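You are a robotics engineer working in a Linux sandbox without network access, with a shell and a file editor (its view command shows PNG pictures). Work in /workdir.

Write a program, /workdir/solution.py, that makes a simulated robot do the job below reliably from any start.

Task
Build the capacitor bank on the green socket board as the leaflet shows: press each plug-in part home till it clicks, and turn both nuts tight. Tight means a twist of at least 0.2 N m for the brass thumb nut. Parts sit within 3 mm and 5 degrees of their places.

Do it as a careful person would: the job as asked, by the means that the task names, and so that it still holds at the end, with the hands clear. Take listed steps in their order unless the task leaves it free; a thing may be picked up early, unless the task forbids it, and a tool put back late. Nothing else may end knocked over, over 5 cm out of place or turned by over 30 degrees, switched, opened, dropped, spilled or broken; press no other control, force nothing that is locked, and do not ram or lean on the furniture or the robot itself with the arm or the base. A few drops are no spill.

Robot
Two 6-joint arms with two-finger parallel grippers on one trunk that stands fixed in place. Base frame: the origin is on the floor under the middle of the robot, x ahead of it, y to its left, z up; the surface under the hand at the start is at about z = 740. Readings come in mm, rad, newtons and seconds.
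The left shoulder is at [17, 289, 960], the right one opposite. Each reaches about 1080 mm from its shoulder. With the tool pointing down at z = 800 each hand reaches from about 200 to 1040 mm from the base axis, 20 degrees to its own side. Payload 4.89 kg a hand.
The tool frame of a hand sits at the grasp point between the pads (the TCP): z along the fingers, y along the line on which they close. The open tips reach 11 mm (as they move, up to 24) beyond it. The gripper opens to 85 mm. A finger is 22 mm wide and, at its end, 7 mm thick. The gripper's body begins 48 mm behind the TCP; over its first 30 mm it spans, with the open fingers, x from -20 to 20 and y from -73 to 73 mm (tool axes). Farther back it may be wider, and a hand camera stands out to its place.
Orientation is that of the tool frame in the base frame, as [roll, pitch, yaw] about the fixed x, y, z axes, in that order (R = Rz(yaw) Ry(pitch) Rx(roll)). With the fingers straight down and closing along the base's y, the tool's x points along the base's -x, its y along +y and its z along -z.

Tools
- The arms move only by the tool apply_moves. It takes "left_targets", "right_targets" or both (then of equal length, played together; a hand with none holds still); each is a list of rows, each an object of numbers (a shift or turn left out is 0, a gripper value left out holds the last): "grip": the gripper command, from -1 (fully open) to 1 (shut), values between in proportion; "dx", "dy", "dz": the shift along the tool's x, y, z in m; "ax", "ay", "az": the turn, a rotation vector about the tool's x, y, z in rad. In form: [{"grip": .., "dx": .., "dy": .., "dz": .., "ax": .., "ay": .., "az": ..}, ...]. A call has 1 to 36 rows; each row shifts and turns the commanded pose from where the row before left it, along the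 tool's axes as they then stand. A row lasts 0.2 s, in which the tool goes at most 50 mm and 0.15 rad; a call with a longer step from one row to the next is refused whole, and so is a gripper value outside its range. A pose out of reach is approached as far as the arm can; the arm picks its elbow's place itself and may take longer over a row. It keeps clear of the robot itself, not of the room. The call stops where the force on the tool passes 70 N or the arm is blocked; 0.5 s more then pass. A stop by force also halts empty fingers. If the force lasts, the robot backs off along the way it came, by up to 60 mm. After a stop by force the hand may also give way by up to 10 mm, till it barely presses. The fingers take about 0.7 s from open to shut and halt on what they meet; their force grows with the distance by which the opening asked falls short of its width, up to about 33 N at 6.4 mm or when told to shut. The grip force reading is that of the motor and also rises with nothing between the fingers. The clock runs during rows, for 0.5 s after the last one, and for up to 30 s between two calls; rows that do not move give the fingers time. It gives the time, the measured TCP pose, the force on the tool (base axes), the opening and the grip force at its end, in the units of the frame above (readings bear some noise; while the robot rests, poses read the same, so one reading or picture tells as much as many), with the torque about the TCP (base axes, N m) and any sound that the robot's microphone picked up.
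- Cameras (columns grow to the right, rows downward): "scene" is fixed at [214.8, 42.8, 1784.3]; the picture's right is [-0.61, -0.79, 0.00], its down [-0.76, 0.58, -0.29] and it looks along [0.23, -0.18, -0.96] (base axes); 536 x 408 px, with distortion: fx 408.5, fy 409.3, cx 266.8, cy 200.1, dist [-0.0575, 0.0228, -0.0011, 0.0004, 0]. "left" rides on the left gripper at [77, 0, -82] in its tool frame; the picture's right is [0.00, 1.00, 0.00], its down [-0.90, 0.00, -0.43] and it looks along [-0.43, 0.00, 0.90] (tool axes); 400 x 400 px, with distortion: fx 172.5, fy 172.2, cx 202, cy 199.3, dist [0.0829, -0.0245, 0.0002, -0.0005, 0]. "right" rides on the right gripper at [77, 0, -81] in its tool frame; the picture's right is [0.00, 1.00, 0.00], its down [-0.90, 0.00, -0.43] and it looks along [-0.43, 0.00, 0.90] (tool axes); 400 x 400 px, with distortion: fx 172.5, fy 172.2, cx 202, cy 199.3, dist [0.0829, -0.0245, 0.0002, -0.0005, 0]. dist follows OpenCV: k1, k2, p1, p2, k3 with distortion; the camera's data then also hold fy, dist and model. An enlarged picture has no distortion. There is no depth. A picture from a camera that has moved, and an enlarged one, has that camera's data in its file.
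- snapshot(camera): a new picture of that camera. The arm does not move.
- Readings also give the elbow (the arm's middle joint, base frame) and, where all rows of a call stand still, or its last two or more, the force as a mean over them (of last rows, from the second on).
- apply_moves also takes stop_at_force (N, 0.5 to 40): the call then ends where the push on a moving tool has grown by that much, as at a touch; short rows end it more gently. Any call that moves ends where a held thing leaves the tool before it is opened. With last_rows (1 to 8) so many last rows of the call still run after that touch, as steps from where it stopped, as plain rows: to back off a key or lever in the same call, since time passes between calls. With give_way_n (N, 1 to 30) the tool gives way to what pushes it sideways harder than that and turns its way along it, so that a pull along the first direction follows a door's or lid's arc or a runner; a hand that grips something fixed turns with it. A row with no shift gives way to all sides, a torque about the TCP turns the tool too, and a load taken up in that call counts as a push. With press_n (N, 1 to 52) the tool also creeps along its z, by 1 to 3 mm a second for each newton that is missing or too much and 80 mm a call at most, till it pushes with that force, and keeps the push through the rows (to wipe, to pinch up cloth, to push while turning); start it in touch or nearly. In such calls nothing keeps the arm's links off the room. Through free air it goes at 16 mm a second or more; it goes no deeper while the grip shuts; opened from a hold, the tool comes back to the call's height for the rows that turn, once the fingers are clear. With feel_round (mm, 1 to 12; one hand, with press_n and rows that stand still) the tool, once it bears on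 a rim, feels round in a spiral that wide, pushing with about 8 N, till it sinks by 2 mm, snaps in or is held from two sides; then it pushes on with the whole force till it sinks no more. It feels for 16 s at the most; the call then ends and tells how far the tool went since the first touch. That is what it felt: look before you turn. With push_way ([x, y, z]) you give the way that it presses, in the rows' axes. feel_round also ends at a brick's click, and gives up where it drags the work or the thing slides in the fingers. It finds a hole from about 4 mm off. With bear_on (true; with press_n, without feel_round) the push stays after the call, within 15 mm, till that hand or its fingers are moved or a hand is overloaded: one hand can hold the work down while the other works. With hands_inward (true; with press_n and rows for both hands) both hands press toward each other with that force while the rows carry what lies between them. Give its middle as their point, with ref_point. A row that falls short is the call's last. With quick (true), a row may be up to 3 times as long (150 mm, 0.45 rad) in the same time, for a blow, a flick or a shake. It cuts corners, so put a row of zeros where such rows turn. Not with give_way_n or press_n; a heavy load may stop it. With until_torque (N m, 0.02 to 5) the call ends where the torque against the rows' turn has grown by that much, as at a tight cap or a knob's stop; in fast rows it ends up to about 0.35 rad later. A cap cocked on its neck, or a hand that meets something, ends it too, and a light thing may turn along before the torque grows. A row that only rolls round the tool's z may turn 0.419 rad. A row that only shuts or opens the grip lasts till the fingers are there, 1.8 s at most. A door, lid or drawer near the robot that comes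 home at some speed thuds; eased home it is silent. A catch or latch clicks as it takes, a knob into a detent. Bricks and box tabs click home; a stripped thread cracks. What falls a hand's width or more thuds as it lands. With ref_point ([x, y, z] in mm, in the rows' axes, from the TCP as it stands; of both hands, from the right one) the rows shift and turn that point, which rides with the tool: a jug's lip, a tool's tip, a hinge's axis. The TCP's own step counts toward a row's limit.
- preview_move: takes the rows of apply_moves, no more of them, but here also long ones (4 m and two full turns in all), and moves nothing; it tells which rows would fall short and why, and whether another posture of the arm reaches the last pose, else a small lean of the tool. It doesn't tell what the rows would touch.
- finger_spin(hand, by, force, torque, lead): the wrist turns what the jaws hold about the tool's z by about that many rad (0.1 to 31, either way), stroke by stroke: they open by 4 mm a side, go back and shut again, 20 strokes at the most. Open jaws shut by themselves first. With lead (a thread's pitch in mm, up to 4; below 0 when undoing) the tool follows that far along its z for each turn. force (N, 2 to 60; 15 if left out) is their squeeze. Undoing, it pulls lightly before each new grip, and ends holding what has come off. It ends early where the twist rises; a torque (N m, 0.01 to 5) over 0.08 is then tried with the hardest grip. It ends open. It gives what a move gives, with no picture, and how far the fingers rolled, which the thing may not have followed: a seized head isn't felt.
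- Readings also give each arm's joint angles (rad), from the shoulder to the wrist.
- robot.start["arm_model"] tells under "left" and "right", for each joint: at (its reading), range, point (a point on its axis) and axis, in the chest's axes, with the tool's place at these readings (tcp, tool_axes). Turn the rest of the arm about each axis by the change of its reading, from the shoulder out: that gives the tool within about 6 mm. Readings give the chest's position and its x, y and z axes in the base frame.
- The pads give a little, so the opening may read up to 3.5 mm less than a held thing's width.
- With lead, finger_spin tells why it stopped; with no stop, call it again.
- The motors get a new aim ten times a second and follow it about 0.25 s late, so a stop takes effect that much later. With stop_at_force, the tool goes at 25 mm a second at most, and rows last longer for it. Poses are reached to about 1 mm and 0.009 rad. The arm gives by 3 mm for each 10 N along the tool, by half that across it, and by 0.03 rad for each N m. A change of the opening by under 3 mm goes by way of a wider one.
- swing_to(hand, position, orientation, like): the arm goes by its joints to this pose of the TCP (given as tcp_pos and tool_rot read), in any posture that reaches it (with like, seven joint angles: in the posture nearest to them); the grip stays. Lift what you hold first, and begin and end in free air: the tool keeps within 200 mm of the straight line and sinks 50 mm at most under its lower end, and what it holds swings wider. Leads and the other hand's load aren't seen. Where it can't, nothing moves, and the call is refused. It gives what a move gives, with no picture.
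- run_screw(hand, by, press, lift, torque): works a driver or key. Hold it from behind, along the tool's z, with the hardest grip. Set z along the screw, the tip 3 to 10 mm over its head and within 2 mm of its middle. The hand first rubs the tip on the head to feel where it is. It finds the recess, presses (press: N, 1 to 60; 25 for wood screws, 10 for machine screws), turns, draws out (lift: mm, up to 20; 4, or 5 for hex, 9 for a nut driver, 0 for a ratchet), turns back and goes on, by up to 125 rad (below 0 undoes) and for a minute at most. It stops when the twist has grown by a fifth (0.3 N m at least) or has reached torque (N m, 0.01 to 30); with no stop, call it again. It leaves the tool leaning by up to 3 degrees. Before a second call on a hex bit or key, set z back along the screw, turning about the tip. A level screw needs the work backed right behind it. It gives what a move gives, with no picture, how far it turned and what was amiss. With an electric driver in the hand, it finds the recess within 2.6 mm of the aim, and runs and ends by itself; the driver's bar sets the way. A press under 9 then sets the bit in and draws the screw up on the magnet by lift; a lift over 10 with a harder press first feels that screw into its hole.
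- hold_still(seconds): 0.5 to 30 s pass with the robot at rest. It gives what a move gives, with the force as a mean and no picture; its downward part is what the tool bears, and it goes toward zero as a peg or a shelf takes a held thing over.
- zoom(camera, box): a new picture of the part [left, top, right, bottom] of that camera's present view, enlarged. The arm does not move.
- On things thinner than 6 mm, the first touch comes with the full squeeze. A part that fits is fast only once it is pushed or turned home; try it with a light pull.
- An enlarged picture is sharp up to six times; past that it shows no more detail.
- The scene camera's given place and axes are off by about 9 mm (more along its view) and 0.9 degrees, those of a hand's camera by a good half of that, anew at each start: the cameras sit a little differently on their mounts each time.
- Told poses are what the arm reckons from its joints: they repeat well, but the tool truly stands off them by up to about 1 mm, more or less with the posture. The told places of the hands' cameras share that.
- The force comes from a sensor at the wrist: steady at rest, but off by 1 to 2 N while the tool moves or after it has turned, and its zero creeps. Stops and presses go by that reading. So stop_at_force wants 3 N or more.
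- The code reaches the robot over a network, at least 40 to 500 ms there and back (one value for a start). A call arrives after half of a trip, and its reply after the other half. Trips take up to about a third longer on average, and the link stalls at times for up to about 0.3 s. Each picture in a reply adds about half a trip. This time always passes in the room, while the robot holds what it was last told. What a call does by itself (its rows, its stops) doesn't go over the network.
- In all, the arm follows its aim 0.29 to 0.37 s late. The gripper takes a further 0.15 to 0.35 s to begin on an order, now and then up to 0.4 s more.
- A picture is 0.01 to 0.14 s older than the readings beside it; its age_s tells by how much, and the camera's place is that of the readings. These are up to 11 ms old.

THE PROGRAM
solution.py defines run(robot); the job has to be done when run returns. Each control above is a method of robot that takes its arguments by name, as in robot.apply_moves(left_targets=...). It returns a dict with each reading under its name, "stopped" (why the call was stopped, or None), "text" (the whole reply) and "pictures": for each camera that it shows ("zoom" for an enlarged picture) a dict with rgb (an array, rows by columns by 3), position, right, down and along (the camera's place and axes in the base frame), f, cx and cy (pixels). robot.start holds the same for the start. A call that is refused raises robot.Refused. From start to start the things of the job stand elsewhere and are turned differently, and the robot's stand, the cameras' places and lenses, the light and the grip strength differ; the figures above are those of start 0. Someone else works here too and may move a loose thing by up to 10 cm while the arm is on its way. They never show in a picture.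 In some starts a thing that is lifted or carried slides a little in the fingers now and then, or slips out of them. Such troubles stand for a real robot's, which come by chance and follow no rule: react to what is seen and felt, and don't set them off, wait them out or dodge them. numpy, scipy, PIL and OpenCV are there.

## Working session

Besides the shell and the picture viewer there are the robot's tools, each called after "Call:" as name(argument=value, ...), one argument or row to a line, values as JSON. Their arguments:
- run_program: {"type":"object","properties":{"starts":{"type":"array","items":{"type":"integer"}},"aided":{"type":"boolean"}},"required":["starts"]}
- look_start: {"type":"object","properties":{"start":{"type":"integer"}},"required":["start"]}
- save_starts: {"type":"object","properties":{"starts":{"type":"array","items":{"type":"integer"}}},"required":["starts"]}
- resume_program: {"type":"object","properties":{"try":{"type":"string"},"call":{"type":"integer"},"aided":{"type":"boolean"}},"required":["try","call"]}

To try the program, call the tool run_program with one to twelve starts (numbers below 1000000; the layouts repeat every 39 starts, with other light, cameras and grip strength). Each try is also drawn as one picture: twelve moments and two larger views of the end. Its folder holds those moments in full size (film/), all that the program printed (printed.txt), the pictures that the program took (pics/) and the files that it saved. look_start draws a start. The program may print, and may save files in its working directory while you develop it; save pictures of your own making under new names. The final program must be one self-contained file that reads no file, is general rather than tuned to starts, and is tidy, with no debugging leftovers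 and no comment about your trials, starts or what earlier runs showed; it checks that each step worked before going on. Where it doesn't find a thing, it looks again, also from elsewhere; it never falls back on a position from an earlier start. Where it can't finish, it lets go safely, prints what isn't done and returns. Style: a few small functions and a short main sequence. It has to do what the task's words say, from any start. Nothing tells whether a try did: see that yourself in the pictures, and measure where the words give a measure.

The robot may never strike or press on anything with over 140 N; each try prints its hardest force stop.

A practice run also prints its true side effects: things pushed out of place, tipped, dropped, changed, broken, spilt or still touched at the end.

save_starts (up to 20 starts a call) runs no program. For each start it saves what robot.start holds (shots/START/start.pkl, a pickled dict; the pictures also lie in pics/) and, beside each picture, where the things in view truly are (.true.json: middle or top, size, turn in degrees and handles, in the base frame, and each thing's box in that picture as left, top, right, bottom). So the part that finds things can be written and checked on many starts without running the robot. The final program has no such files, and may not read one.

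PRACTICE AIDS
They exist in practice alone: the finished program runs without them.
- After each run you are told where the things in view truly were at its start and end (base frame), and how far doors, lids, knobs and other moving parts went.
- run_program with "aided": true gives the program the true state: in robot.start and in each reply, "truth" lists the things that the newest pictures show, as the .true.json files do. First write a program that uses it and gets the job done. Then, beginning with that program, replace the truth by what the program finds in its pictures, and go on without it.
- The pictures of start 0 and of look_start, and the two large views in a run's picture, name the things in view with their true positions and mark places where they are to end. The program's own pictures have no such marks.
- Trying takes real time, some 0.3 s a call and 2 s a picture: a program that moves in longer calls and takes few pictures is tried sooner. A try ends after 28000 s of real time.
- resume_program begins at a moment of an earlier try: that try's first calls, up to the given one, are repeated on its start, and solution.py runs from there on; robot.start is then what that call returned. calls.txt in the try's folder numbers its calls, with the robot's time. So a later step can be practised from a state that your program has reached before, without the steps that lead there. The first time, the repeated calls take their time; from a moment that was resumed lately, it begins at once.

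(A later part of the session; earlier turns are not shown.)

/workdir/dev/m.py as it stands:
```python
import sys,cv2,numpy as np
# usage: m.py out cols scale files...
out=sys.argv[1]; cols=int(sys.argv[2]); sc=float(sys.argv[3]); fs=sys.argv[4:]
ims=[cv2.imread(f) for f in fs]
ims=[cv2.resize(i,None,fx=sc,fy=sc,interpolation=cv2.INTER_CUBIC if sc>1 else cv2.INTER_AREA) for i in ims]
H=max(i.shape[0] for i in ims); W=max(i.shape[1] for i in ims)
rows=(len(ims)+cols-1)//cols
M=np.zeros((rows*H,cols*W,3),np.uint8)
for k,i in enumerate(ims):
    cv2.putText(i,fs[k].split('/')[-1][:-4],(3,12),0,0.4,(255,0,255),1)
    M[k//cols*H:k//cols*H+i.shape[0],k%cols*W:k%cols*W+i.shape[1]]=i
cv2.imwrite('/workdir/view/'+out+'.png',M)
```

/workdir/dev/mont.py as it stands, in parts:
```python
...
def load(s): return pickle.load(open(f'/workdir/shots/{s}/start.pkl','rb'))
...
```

Call:
run_program(
  starts=[1],
)

```text
start 1: the program ran to its end; ended at 303 s after 70 calls; force stops 0; side effects: none; picture: runs/010_start1/film.png
truly, at the start (base frame, mm): red clamp bar middle [483.0, -78.0, 755.0], turned -81.0 degrees; yellow tank capacitor middle [363.0, 156.0, 750.0], turned 124.0 degrees; yellow tank capacitor middle [440.0, 64.0, 750.0], turned -93.0 degrees; yellow tank capacitor middle [354.0, 87.0, 750.0], turned -23.0 degrees; yellow tank capacitor middle [317.0, 199.0, 750.0], turned -72.0 degrees; yellow tank capacitor middle [732.0, 295.0, 750.0], turned -46.0 degrees; yellow tank capacitor middle [707.0, 142.0, 750.0], turned 165.0 degrees; blue current sensor middle [704.0, 13.0, 748.0], turned -177.0 degrees; white bleeder resistor middle [566.0, -261.0, 753.0], turned 141.0 degrees; brass thumb nut middle [782.0, -192.0, 749.0], turned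 -73.0 degrees; brass thumb nut middle [762.0, -260.0, 749.0], turned 77.0 degrees; antistatic pad middle [545.0, 208.0, 747.0], turned -90.0 degrees; antistatic pad middle [648.0, 210.0, 747.0], turned -94.0 degrees; socket board middle [600.0, -20.0, 778.0], turned -90.0 degrees; bar rest middle [483.0, -78.0, 745.0], turned -81.0 degrees; antistatic pad middle [652.0, -246.0, 747.0], turned -90.0 degrees
truly, at the end (base frame, mm): red clamp bar middle [621.0, -19.0, 800.0], turned -90.0 degrees; yellow tank capacitor middle [363.0, 156.0, 750.0], turned 124.0 degrees; yellow tank capacitor middle [440.0, 64.0, 750.0], turned -93.0 degrees; yellow tank capacitor middle [354.0, 87.0, 750.0], turned -23.0 degrees; yellow tank capacitor middle [317.0, 199.0, 750.0], turned -72.0 degrees; yellow tank capacitor middle [732.0, 295.0, 750.0], turned -46.0 degrees; yellow tank capacitor middle [707.0, 142.0, 750.0], turned 165.0 degrees; blue current sensor middle [704.0, 13.0, 748.0], turned -177.0 degrees; white bleeder resistor middle [566.0, -261.0, 753.0], turned 141.0 degrees; brass thumb nut middle [620.0, -122.0, 814.0], turned -94.0 degrees; brass thumb nut middle [762.0, -260.0, 749.0], turned 77.0 degrees; socket board middle [600.0, -20.0, 778.0], turned -90.0 degrees; antistatic pad middle [652.0, -246.0, 747.0], turned -90.0 degrees; antistatic pad middle [648.0, 210.0, 747.0], turned -94.0 degrees; bar rest middle [483.0, -78.0, 745.0], turned -81.0 degrees; antistatic pad middle [545.0, 208.0, 747.0], turned -90.0 degrees
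0.73 1.24 1.97 1.57 0.13] [-0.  0. -0. -0.  0.  0.] None t 80.6
right grip 0.0 43.2 0.1 82.0
right goto [ 782. -192.  800.] err [ 0.   0.6 -0.4] [ 0.09  0.   -0.32] F [-3.5, -1.5, 1.0] q [0.13 0.83 1.3  2.13 1.57 0.12] [ 0.  0. -0.  0.  0. -0.] None t 83.4
right move [ 782. -192.  770.] err [-0.2  0.1  0.8] [-0.09  0.11  0.09] F [-1.6, -0.7, 2.5] w 43.2 None t 85.4 1.16 [] []
right grip 1 25.2 38.7 87.0
shut 87.0 [781.7, -192.0, 771.3] [179.79   0.11 180.02] [-0.4, -0.2, 2.5] [0.0, 0.01, -0.02] 25.2 None []
right move [ 782. -192.  870.] err [-0.1 -0.1 -0.5] [ 0.32 -0.    0.03] F [0.4, -0.1, -1.2] w 25.2 None t 88.6 2.08 [] []
right goto [ 620.  -122.5  870. ] err [0.4 0.9 0. ] [ 0.21 -0.    0.09] F [0.1, -0.4, -1.2] q [0.28 0.49 1.69 2.18 1.57 0.28] [ 0.  0. -0. -0.  0.  0.] None t 90.7
right move [ 620.  -122.5  849. ] err [-0.2  0.1  0.3] [-0.38  0.    0.02] F [0.3, 0.3, -0.5] w 25.2 None t 92.1 1.34 [] []
feel 98.8 [619.7, -122.5, 842.2] [ 179.39    0.29 -179.97] [0.0, 0.6, 0.0] [-0.01, -0.03, 0.01] 25.2 stopped in row 2 (right hand): it sank and bears again, or is held from two sides; the commanded pose is now the measured one ['the right tool went since the first touch: [-0.1, -0.1, -0.3]', 'stopped in row 2 (right hand): it sank and bears again, or is held from two sides; the commanded pose is now the measured one']
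spin 164.9 [619.5, -122.6, 840.8] [179.91  -0.69  40.51] [-4.4, -1.7, 1.7] [0.25, -0.55, -0.09] 38.4 None ['fingers rolled: 18.151', 'strokes: 7']
52.54997134208679
spin 227.7 [619.5, -122.3, 838.6] [179.11  -0.52  40.11] [-4.5, -2.1, 1.5] [0.28, -0.54, -0.06] 38.4 None ['fingers rolled: 15.708', 'strokes: 6']
66.19746804237366
spin 263.1 [619.1, -122.6, 838.5] [-179.28    0.8  -147.02] [1.3, 0.9, -1.1] [-0.14, 0.16, 0.02] 38.4 the twist at the wrist rose to the torque asked for ['fingers rolled: 3.979', 'strokes: 4', 'stopped: the twist at the wrist rose to the torque asked for']
40.37630105018616
spin 275.6 [619.2, -122.6, 838.5] [-179.51    0.8  -147.82] [1.0, 0.8, -0.7] [-0.12, 0.11, 0.0] 38.4 the twist at the wrist rose to the torque asked for ['fingers rolled: 0.0', 'strokes: 2', 'stopped: the twist at the wrist rose to the torque asked for']
14.136917352676392
spin 302.1 [619.5, -122.4, 838.4] [179.51   0.52 130.  ] [-2.1, -0.2, 0.2] [0.05, -0.25, -0.04] 38.4 the twist at the wrist rose to the torque asked for ['fingers rolled: 1.344', 'strokes: 4', 'stopped: the twist at the wrist rose to the torque asked for']
29.61249828338623
```

```bash
cd /workdir; cut -c1-260 runs/010_start1/printed.txt | head -60; python3 dev/m.py a 5 1 $(ls runs/010_start1/pics/*.png | grep -v 000_)
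```

```text
left goto [620. 250. 900.] err [-0.6  0.2  0.4] [ 0.21  0.06 -0.19] F [-5.2, -0.1, 4.2] q [-0.25  0.37  1.93  2.07  0.81 -1.91] [-0. -0.  0.  0. -0. -0.] None t 3.4
right goto [483. -78. 880.] err [0.5 0.3 0.1] [-0.14 -0.23 -0.1 ] F [2.7, 1.4, -0.8] q [ 0.43  0.29  1.96  2.24  1.57 -1.3 ] [-0.  0. -0. -0. -0. -0.] None t 6.6
right grip 0.1 38.0 0.0 8.3
right goto [483. -78. 800.] err [-0.7 -0.8  0.1] [ 0.41 -0.03  0.13] F [3.5, 1.7, -0.5] q [ 0.43  0.43  2.02  2.45  1.58 -1.29] [ 0.    0.   -0.   -0.01  0.01  0.  ] None t 9.6
right move [483.  -78.  775.5] err [ 0.9  0.4 -0.4] [-0.12  0.02  0.07] F [0.0, -0.7, 0.4] w 38.0 None t 11.4 1.02 [] []
right grip 1 22.0 38.8 13.1
shut 13.1 [484.0, -77.7, 775.2] [-179.97    0.11  -81.07] [-0.1, -0.6, 0.1] [0.09, 0.01, 0.03] 22.0 None []
right move [483. -78. 860.] err [-0.6  0.3 -0.5] [-0.12  0.02  0.07] F [0.0, -0.8, -1.5] w 22.0 None t 14.3 1.63 [] []
right goto [620.  -20.5 865. ] err [-0.3  0.8  1.2] [ 0.   -0.02 -0.27] F [-0.5, 0.0, -0.8] q [ 0.43  0.6   1.51  2.12  1.57 -1.15] [ 0. -0. -0. -0.  0. -0.] None t 16.3
right move [620.  -20.5 845.5] err [ 0.  -0.6 -0.7] [-0.    0.09 -0.16] F [0.0, -0.5, -0.9] w 22.0 None t 17.7 1.05 [] []
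side 20.4 [620.0, -21.1, 844.9] [-179.91    0.    -89.84] [-0.2, -0.5, -0.9] [0.08, -0.04, 0.02] 22.0 None []
down 0 0 0 22.6 [620.4, -20.0, 833.6] [-179.91    0.23  -89.84] [-0.2, 2.2, 0.1] [0.14, -0.03, 0.03] 22.0 None []
up 24.5 [620.1, -21.0, 845.3] [-179.91    0.    -89.78] [-0.5, -0.1, -0.6] [0.02, -0.08, 0.01] 22.0 None []
side 25.8 [620.1, -21.7, 844.8] [-179.91    0.    -89.78] [-0.3, 0.1, -0.8] [-0.02, -0.04, 0.0] 22.0 None []
down 1.5 0 0 28.0 [620.5, -20.3, 834.1] [-179.79    0.4   -89.78] [-0.4, 4.8, 0.8] [0.18, -0.1, -0.03] 22.0 None []
up 29.8 [620.1, -20.4, 844.9] [-179.91    0.    -89.78] [-0.1, -0.2, -1.2] [0.02, -0.02, 0.01] 22.0 None []
side 31.1 [620.1, -19.2, 844.8] [-179.91    0.    -89.78] [0.2, -0.4, -1.3] [0.07, 0.02, 0.01] 22.0 None []
down -1.5 0 0 33.3 [620.4, -19.2, 833.0] [-179.91    0.    -89.78] [-0.4, -0.6, -0.6] [0.1, -0.06, 0.01] 22.0 None []
up 35.1 [620.2, -20.3, 845.6] [-179.91    0.    -89.78] [-0.3, -0.1, -0.7] [0.02, -0.04, -0.03] 22.0 None []
side 36.3 [618.1, -20.4, 844.9] [-179.91    0.    -89.78] [0.2, -0.6, -0.9] [0.09, 0.04, 0.0] 22.0 None []
down 0 1.5 0 38.6 [618.9, -20.1, 833.7] [-179.74    0.11  -90.01] [3.3, 2.9, -0.1] [0.06, -0.06, -0.09] 22.0 None []
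up 40.5 [619.9, -20.3, 845.1] [-179.91    0.    -89.78] [-0.3, -0.2, -1.1] [0.04, -0.04, 0.01] 22.0 None []
side 41.7 [620.9, -20.3, 844.9] [-179.91    0.    -89.78] [-0.2, -0.5, -1.1] [0.07, -0.02, 0.01] 22.0 None []
down 0 -1.5 0 44.0 [620.9, -20.3, 834.3] [-180.02    0.17  -90.01] [-4.2, 1.2, 0.9] [0.11, 0.04, -0.13] 22.0 None []
up 45.8 [620.0, -20.3, 845.1] [-179.91    0.    -89.78] [-0.3, -0.1, -1.0] [0.03, -0.03, -0.01] 22.0 None []
side 47.0 [620.0, -20.3, 844.9] [-179.91    0.    -90.76] [-0.4, 0.1, -0.5] [0.0, -0.06, 0.0] 22.0 None []
down 0 0 1 49.2 [619.7, -20.0, 833.1] [-179.91    0.11  -90.58] [0.1, -0.2, -0.5] [0.07, 0.05, 0.3] 22.0 None []
up 51.1 [619.7, -20.2, 844.9] [-179.97    0.11  -90.01] [-0.1, 0.3, -0.8] [-0.03, 0.0, 0.0] 22.0 None []
side 52.3 [619.8, -20.2, 844.5] [-179.97    0.11  -88.98] [-0.1, 0.0, -0.6] [-0.01, -0.01, -0.01] 22.0 None []
down 0 0 -1 54.5 [620.0, -20.2, 833.5] [-179.91    0.11  -89.5 ] [-0.7, 2.8, 0.6] [0.03, 0.0, -0.29] 22.0 None []
up 56.4 [619.8, -20.1, 845.4] [-179.91    0.    -90.01] [-0.5, -0.3, -1.0] [0.05, -0.07, 0.02] 22.0 None []
side 57.6 [616.7, -20.1, 845.1] [-179.91    0.11  -90.01] [0.3, -0.5, -0.7] [0.07, 0.02, 0.0] 22.0 None []
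down 0 3 0 59.8 [616.8, -20.2, 841.6] [-179.62    0.29  -90.01] [-4.6, -0.6, 17.7] [-0.02, 0.04, -0.06] 22.0 None []
up 61.7 [620.0, -20.8, 845.3] [-179.91    0.    -90.01] [0.1, 0.4, -0.9] [-0.06, 0.0, 0.0] 22.0 None []
side 63.0 [620.1, -23.6, 845.2] [-179.91    0.11  -90.01] [-0.3, 0.0, -0.7] [0.01, -0.04, 0.01] 22.0 None []
down 3 0 0 65.2 [620.3, -23.4, 841.6] [-179.79    0.29  -90.01] [-4.9, -3.3, 17.7] [0.09, 0.05, 0.02] 22.0 None []
up 67.0 [620.3, -20.4, 845.1] [-179.91    0.    -89.95] [0.3, -0.4, -0.4] [0.06, 0.02, 0.01] 22.0 None []
feel 73.6 [620.9, -18.5, 820.7] [179.68   0.11 -89.9 ] [-1.5, -0.6, 2.2] [0.11, -0.01, -0.08] 22.0 stopped in row 2 (right hand): it sank and bears again, or is held from two sides; the commanded pose is now the measured one ['the right tool went since the fir
open 75.7 [620.9, -18.4, 820.7] [179.62   0.11 -89.9 ] [-0.2, -0.3, 0.7] [0.03, -0.03, 0.01] 38.0 None []
up 77.1 [621.7, -18.5, 909.9] [179.68   0.11 -89.9 ] [-0.1, -0.3, 0.0] [0.06, 0.01, -0.03] 38.0 None []
right goto [ 782. -192.  880.] err [ 0.4 -0.6  0.4] [ 0.09 -0.    0.21] F [-3.2, -1.8, 1.8] q [0.13 0.73 1.24 1.97 1.57 0.13] [-0.  0. -0. -0.  0.  0.] None t 80.6
right grip 0.0 43.2 0.1 82.0
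right goto [ 782. -192.  800.] err [ 0.   0.6 -0.4] [ 0.09  0.   -0.32] F [-3.5, -1.5, 1.0] q [0.13 0.83 1.3  2.13 1.57 0.12] [ 0.  0. -0.  0.  0. -0.] None t 83.4
right move [ 782. -192.  770.] err [-0.2  0.1  0.8] [-0.09  0.11  0.09] F [-1.6, -0.7, 2.5] w 43.2 None t 85.4 1.16 [] []
right grip 1 25.2 38.7 87.0
shut 87.0 [781.7, -192.0, 771.3] [179.79   0.11 180.02] [-0.4, -0.2, 2.5] [0.0, 0.01, -0.02] 25.2 None []
right move [ 782. -192.  870.] err [-0.1 -0.1 -0.5] [ 0.32 -0.    0.03] F [0.4, -0.1, -1.2] w 25.2 None t 88.6 2.08 [] []
right goto [ 620.  -122.5  870. ] err [0.4 0.9 0. ] [ 0.21 -0.    0.09] F [0.1, -0.4, -1.2] q [0.28 0.49 1.69 2.18 1.57 0.28] [ 0.  0. -0. -0.  0.  0.] None t 90.7
right move [ 620.  -122.5  849. ] err [-0.2  0.1  0.3] [-0.38  0.    0.02] F [0.3, 0.3, -0.5] w 25.2 None t 92.1 1.34 [] []
feel 98.8 [619.7, -122.5, 842.2] [ 179.39    0.29 -179.97] [0.0, 0.6, 0.0] [-0.01, -0.03, 0.01] 25.2 stopped in row 2 (right hand): it sank and bears again, or is held from two sides; the commanded pose is now the measured one ['the right tool went since the f
spin 164.9 [619.5, -122.6, 840.8] [179.91  -0.69  40.51] [-4.4, -1.7, 1.7] [0.25, -0.55, -0.09] 38.4 None ['fingers rolled: 18.151', 'strokes: 7']
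52.54997134208679
spin 227.7 [619.5, -122.3, 838.6] [179.11  -0.52  40.11] [-4.5, -2.1, 1.5] [0.28, -0.54, -0.06] 38.4 None ['fingers rolled: 15.708', 'strokes: 6']
66.19746804237366
spin 263.1 [619.1, -122.6, 838.5] [-179.28    0.8  -147.02] [1.3, 0.9, -1.1] [-0.14, 0.16, 0.02] 38.4 the twist at the wrist rose to the torque asked for ['fingers rolled: 3.979', 'strokes: 4', 'stopped: the twist at the wrist rose to the torque asked for']
40.37630105018616
spin 275.6 [619.2, -122.6, 838.5] [-179.51    0.8  -147.82] [1.0, 0.8, -0.7] [-0.12, 0.11, 0.0] 38.4 the twist at the wrist rose to the torque asked for ['fingers rolled: 0.0', 'strokes: 2', 'stopped: the twist at the wrist rose to the torque asked for']
14.136917352676392
spin 302.1 [619.5, -122.4, 838.4] [179.51   0.52 130.  ] [-2.1, -0.2, 0.2] [0.05, -0.25, -0.04] 38.4 the twist at the wrist rose to the torque asked for ['fingers rolled: 1.344', 'strokes: 4', 'stopped: the twist at the wrist rose to the torque asked for']
29.61249828338623
```

View /workdir/view/a.png

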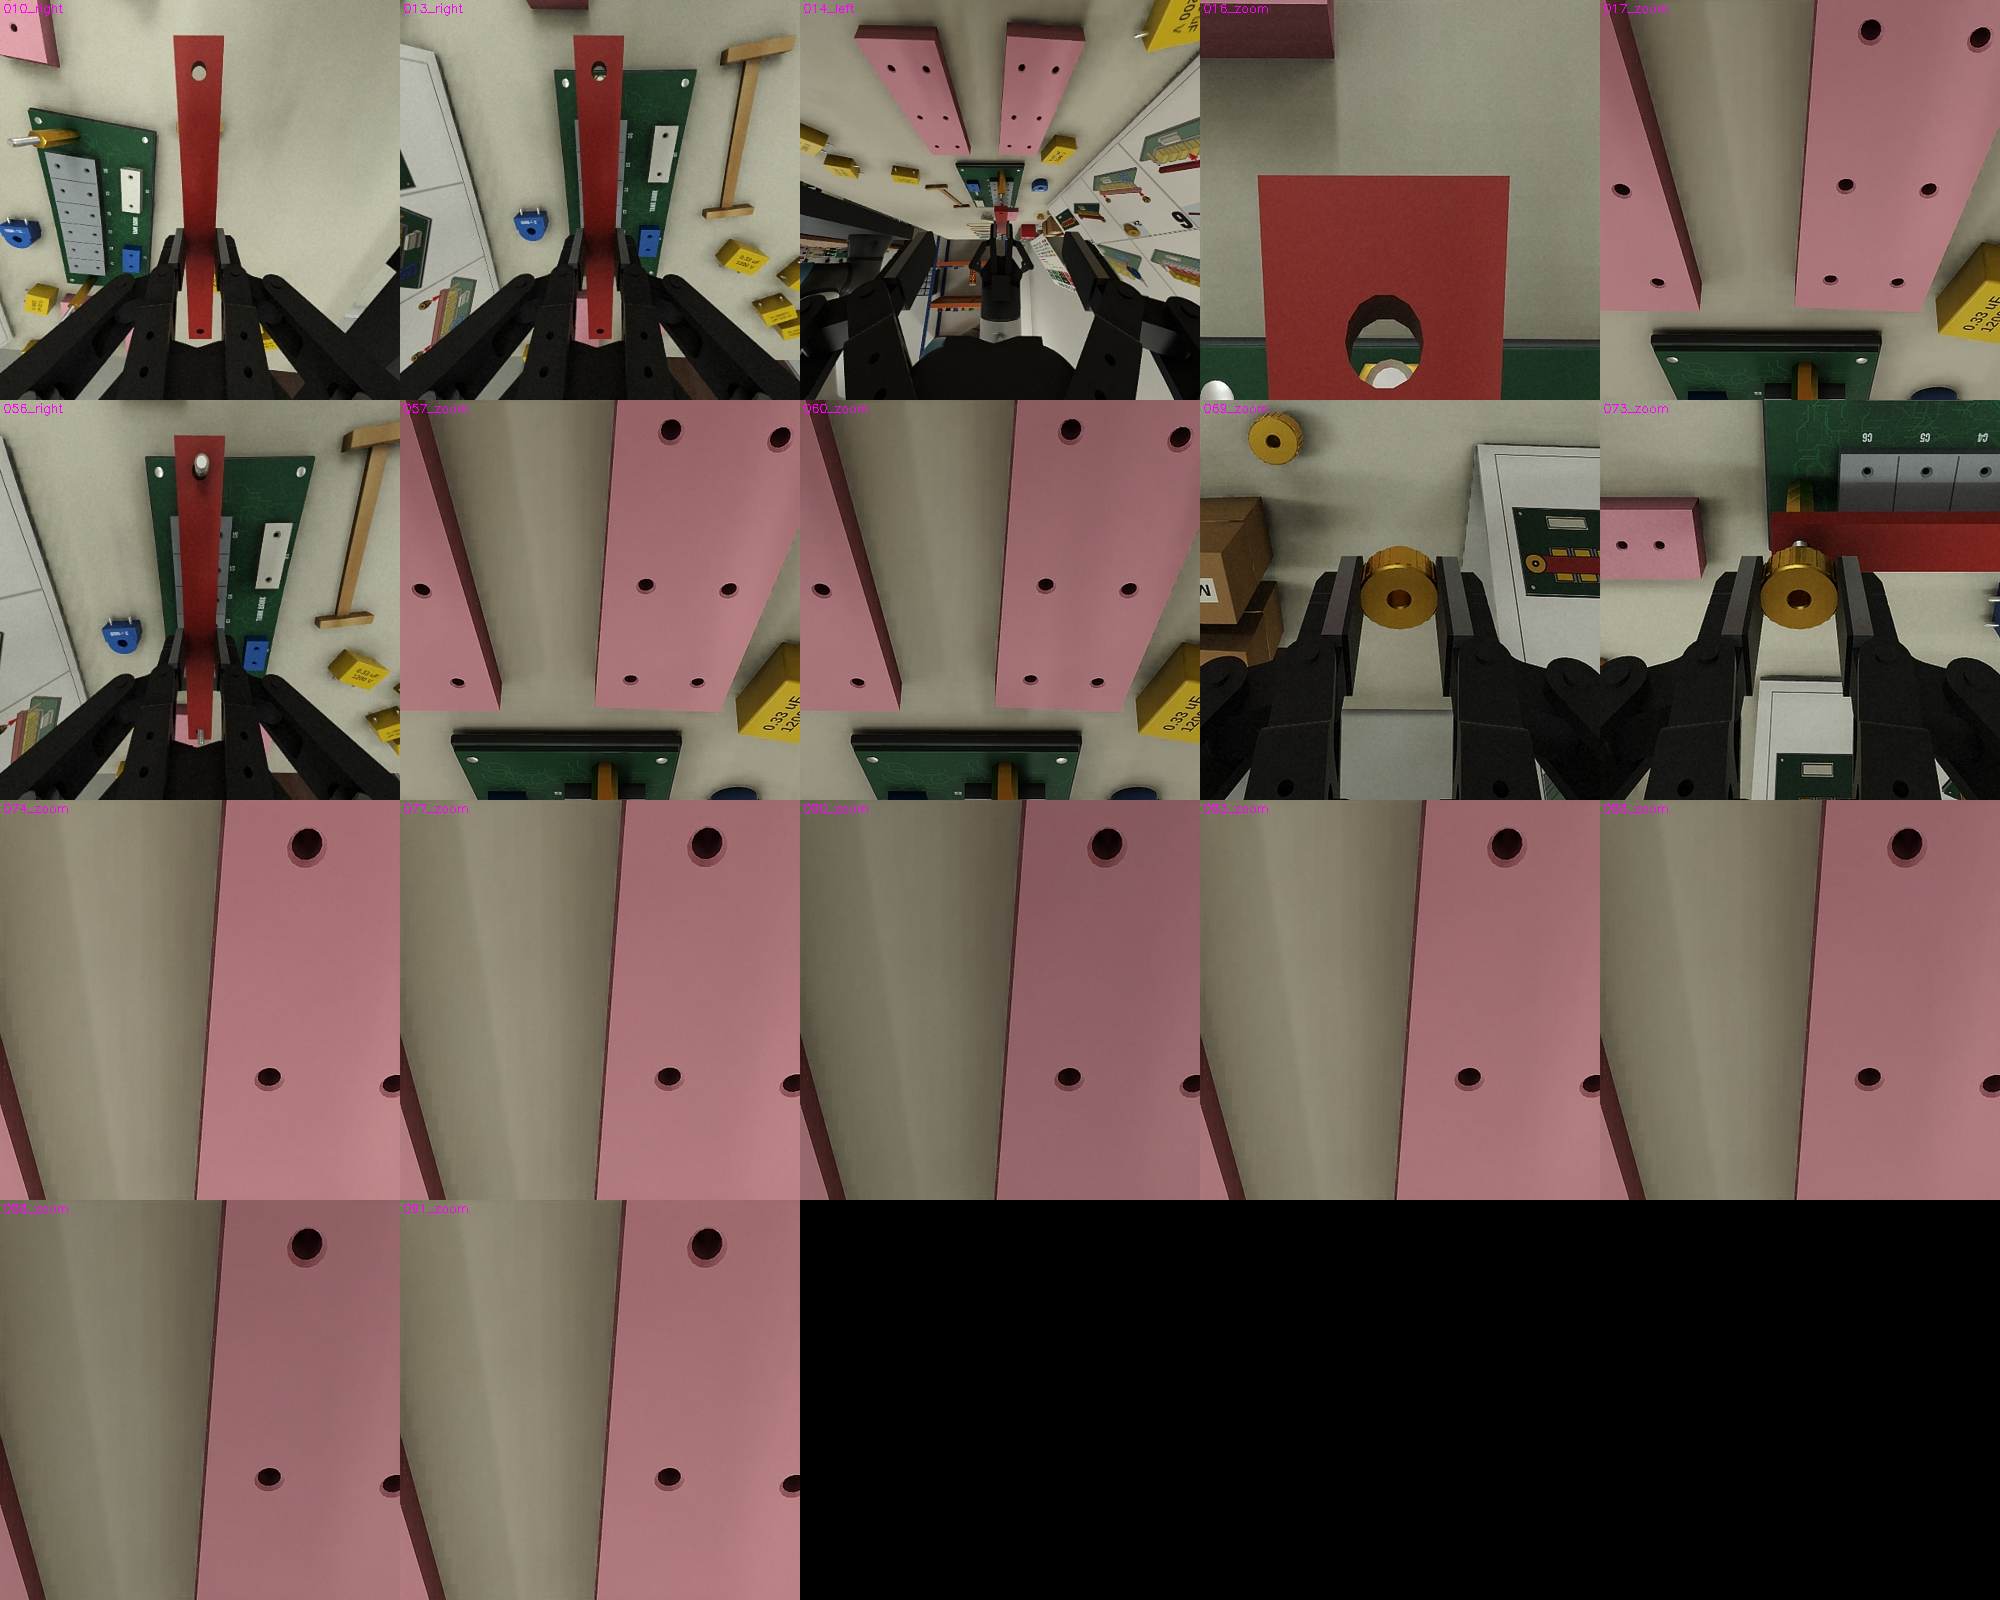

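```bash
cd /workdir; python3 - <<'EOF'
import pickle,numpy as np
np.set_printoptions(precision=2,suppress=True,linewidth=160)
d=pickle.load(open('shots/1/start.pkl','rb'))
print(d.keys())
for h in('left','right'):
    for k,v in d['arm_model'][h].items(): print(h,k,np.array(v).tolist())
print({k:v for k,v in d['pictures']['left'].items() if k!='rgb'})
P=[]
for s in range(39):
    d=pickle.load(open(f'shots/{s}/start.pkl','rb'))
    P.append(d['left_tcp_pos']+d['right_tcp_pos']+d['left_tool_rot']+d['right_tool_rot']+d['chest position'])
P=np.array(P);print(P.min(0));print(P.max(0)); print(np.abs(P).min(0))
EOF
python3 -c "import PIL;print(PIL.__version__)"; cat runs/010_start1/calls.txt | head -5; cat runs/010_start1/pics/069_zoom.json
```

```text
dict_keys(['stopped', 'text', 't', 'left_tcp_pos', 'left_tool_rot', 'left_force', 'left_moment', 'left_grip_width', 'left_gripper_force', 'left_joint angles', 'left_elbow', 'right_tcp_pos', 'right_tool_rot', 'right_force', 'right_moment', 'right_grip_width', 'right_gripper_force', 'right_joint angles', 'right_elbow', 'chest position', 'chest axes', 'pictures', 'arm_model'])
left at [0.2508, 0.13806, 0.0, 1.78198, 1.92143, 1.57115, 0.24958]
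left range [[-2.96706, 2.96706], [-1.65806, 1.95477], [0.0, 0.0], [0.03491, 2.86234], [-1.15192, 4.76475], [-2.96706, 2.96706], [-3.05433, 3.05433]]
left point [[60.0, 420.0, 0.0], [25.8, 286.3, 0.0], [25.8, 286.3, 0.0], [114.9, 398.7, 421.0], [471.8, 307.3, 286.8], [440.2, 184.3, 286.8], [537.3, 159.5, 186.9]]
left axis [[0.0, 0.0, -1.0], [0.2481, 0.9687, 0.0], [0.0, 0.0, 0.0], [0.2481, 0.9687, 0.0], [-0.2481, -0.9687, 0.0], [0.9687, -0.2481, 0.0014], [-0.0014, 0.0001, 1.0]]
left slides [False, False, False, False, False, False, False]
left tcp [537.4, 159.4, 44.9]
left tool_axes [[-1.0, 0.0011, -0.0014], [0.0011, 1.0, -0.0001], [0.0014, -0.0001, -1.0]]
right at [0.18291, 0.02653, 0.0, 1.72665, 1.75301, 1.57115, 0.18186]
right range [[-2.96706, 2.96706], [-1.65806, 1.95477], [0.0, 0.0], [0.03491, 2.86234], [-1.15192, 4.76475], [-2.96706, 2.96706], [-3.05433, 3.05433]]
right point [[60.0, -420.0, 0.0], [34.9, -284.3, 0.0], [34.9, -284.3, 0.0], [69.8, -411.1, 424.9], [448.9, -341.0, 353.8], [425.8, -216.1, 353.8], [524.1, -197.9, 253.8]]
right axis [[0.0, 0.0, 1.0], [-0.1819, 0.9833, 0.0], [0.0, 0.0, 0.0], [-0.1819, 0.9833, 0.0], [0.1819, -0.9833, 0.0], [-0.9833, -0.1819, 0.0], [0.0, -0.0004, -1.0]]
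right slides [False, False, False, False, False, False, False]
right tcp [524.1, -198.0, 111.8]
right tool_axes [[-1.0, -0.0011, 0.0], [-0.0011, 1.0, -0.0004], [0.0, -0.0004, -1.0]]
{'position': array([ 460.6,  157.9, 1086.4]), 'right': array([ 0.,  1., -0.]), 'down': array([ 0.9 , -0.  ,  0.43]), 'along': array([ 0.43, -0.  , -0.9 ]), 'f': 172.5, 'cx': 202.0, 'cy': 199.3, 'fy': 172.2, 'dist': array([ 0.08, -0.02,  0.  , -0.  ,  0.  ]), 'model': 'radial', 'age_s': 0.025}
[ 512.7    98.3   983.    504.2  -386.4   982.9    -3.14   -0.     -3.14   -3.14   -0.     -3.14   -0.2    -0.4   959.7 ]
[ 719.1   440.5  1090.5   706.7  -116.7  1085.8     3.14    0.      3.14    3.14    0.      3.14    0.2     0.2   960.1 ]
[512.7   98.3  983.   504.2  116.7  982.9    3.14   0.     3.14   3.14   0.     3.14   0.     0.   959.7 ]
12.3.0
1 3.4 s apply_moves
2 6.6 s apply_moves
3 8.3 s apply_moves
4 9.6 s apply_moves
5 11.4 s apply_moves
{"position": [704.3, -191.5, 950.8], "right": [0.0016, 1.0, -0.0063], "down": [0.9022, 0.0013, 0.4313], "along": [0.4313, -0.0064, -0.9022], "f": 392.2, "cx": 204.0, "cy": 90.7, "age_s": 0.027}
```

```bash
cd /workdir; python3 - <<'EOF'
import pickle,numpy as np,cv2
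ims=[]
for s in range(0,39):
    d=pickle.load(open(f'shots/{s}/start.pkl','rb'))
    for h in ('left','right'):
        if (s%2==0)==(h=='left'):
            im=d['pictures'][h]['rgb'][:260,:,::-1].copy(); cv2.putText(im,str(s),(3,15),0,.5,(255,0,255),1); ims.append(im)
ims=ims[:30]
cv2.imwrite('view/a.png',np.vstack([np.hstack(ims[i:i+5]) for i in range(0,30,5)]))
EOF
```

```text
(no output)
```

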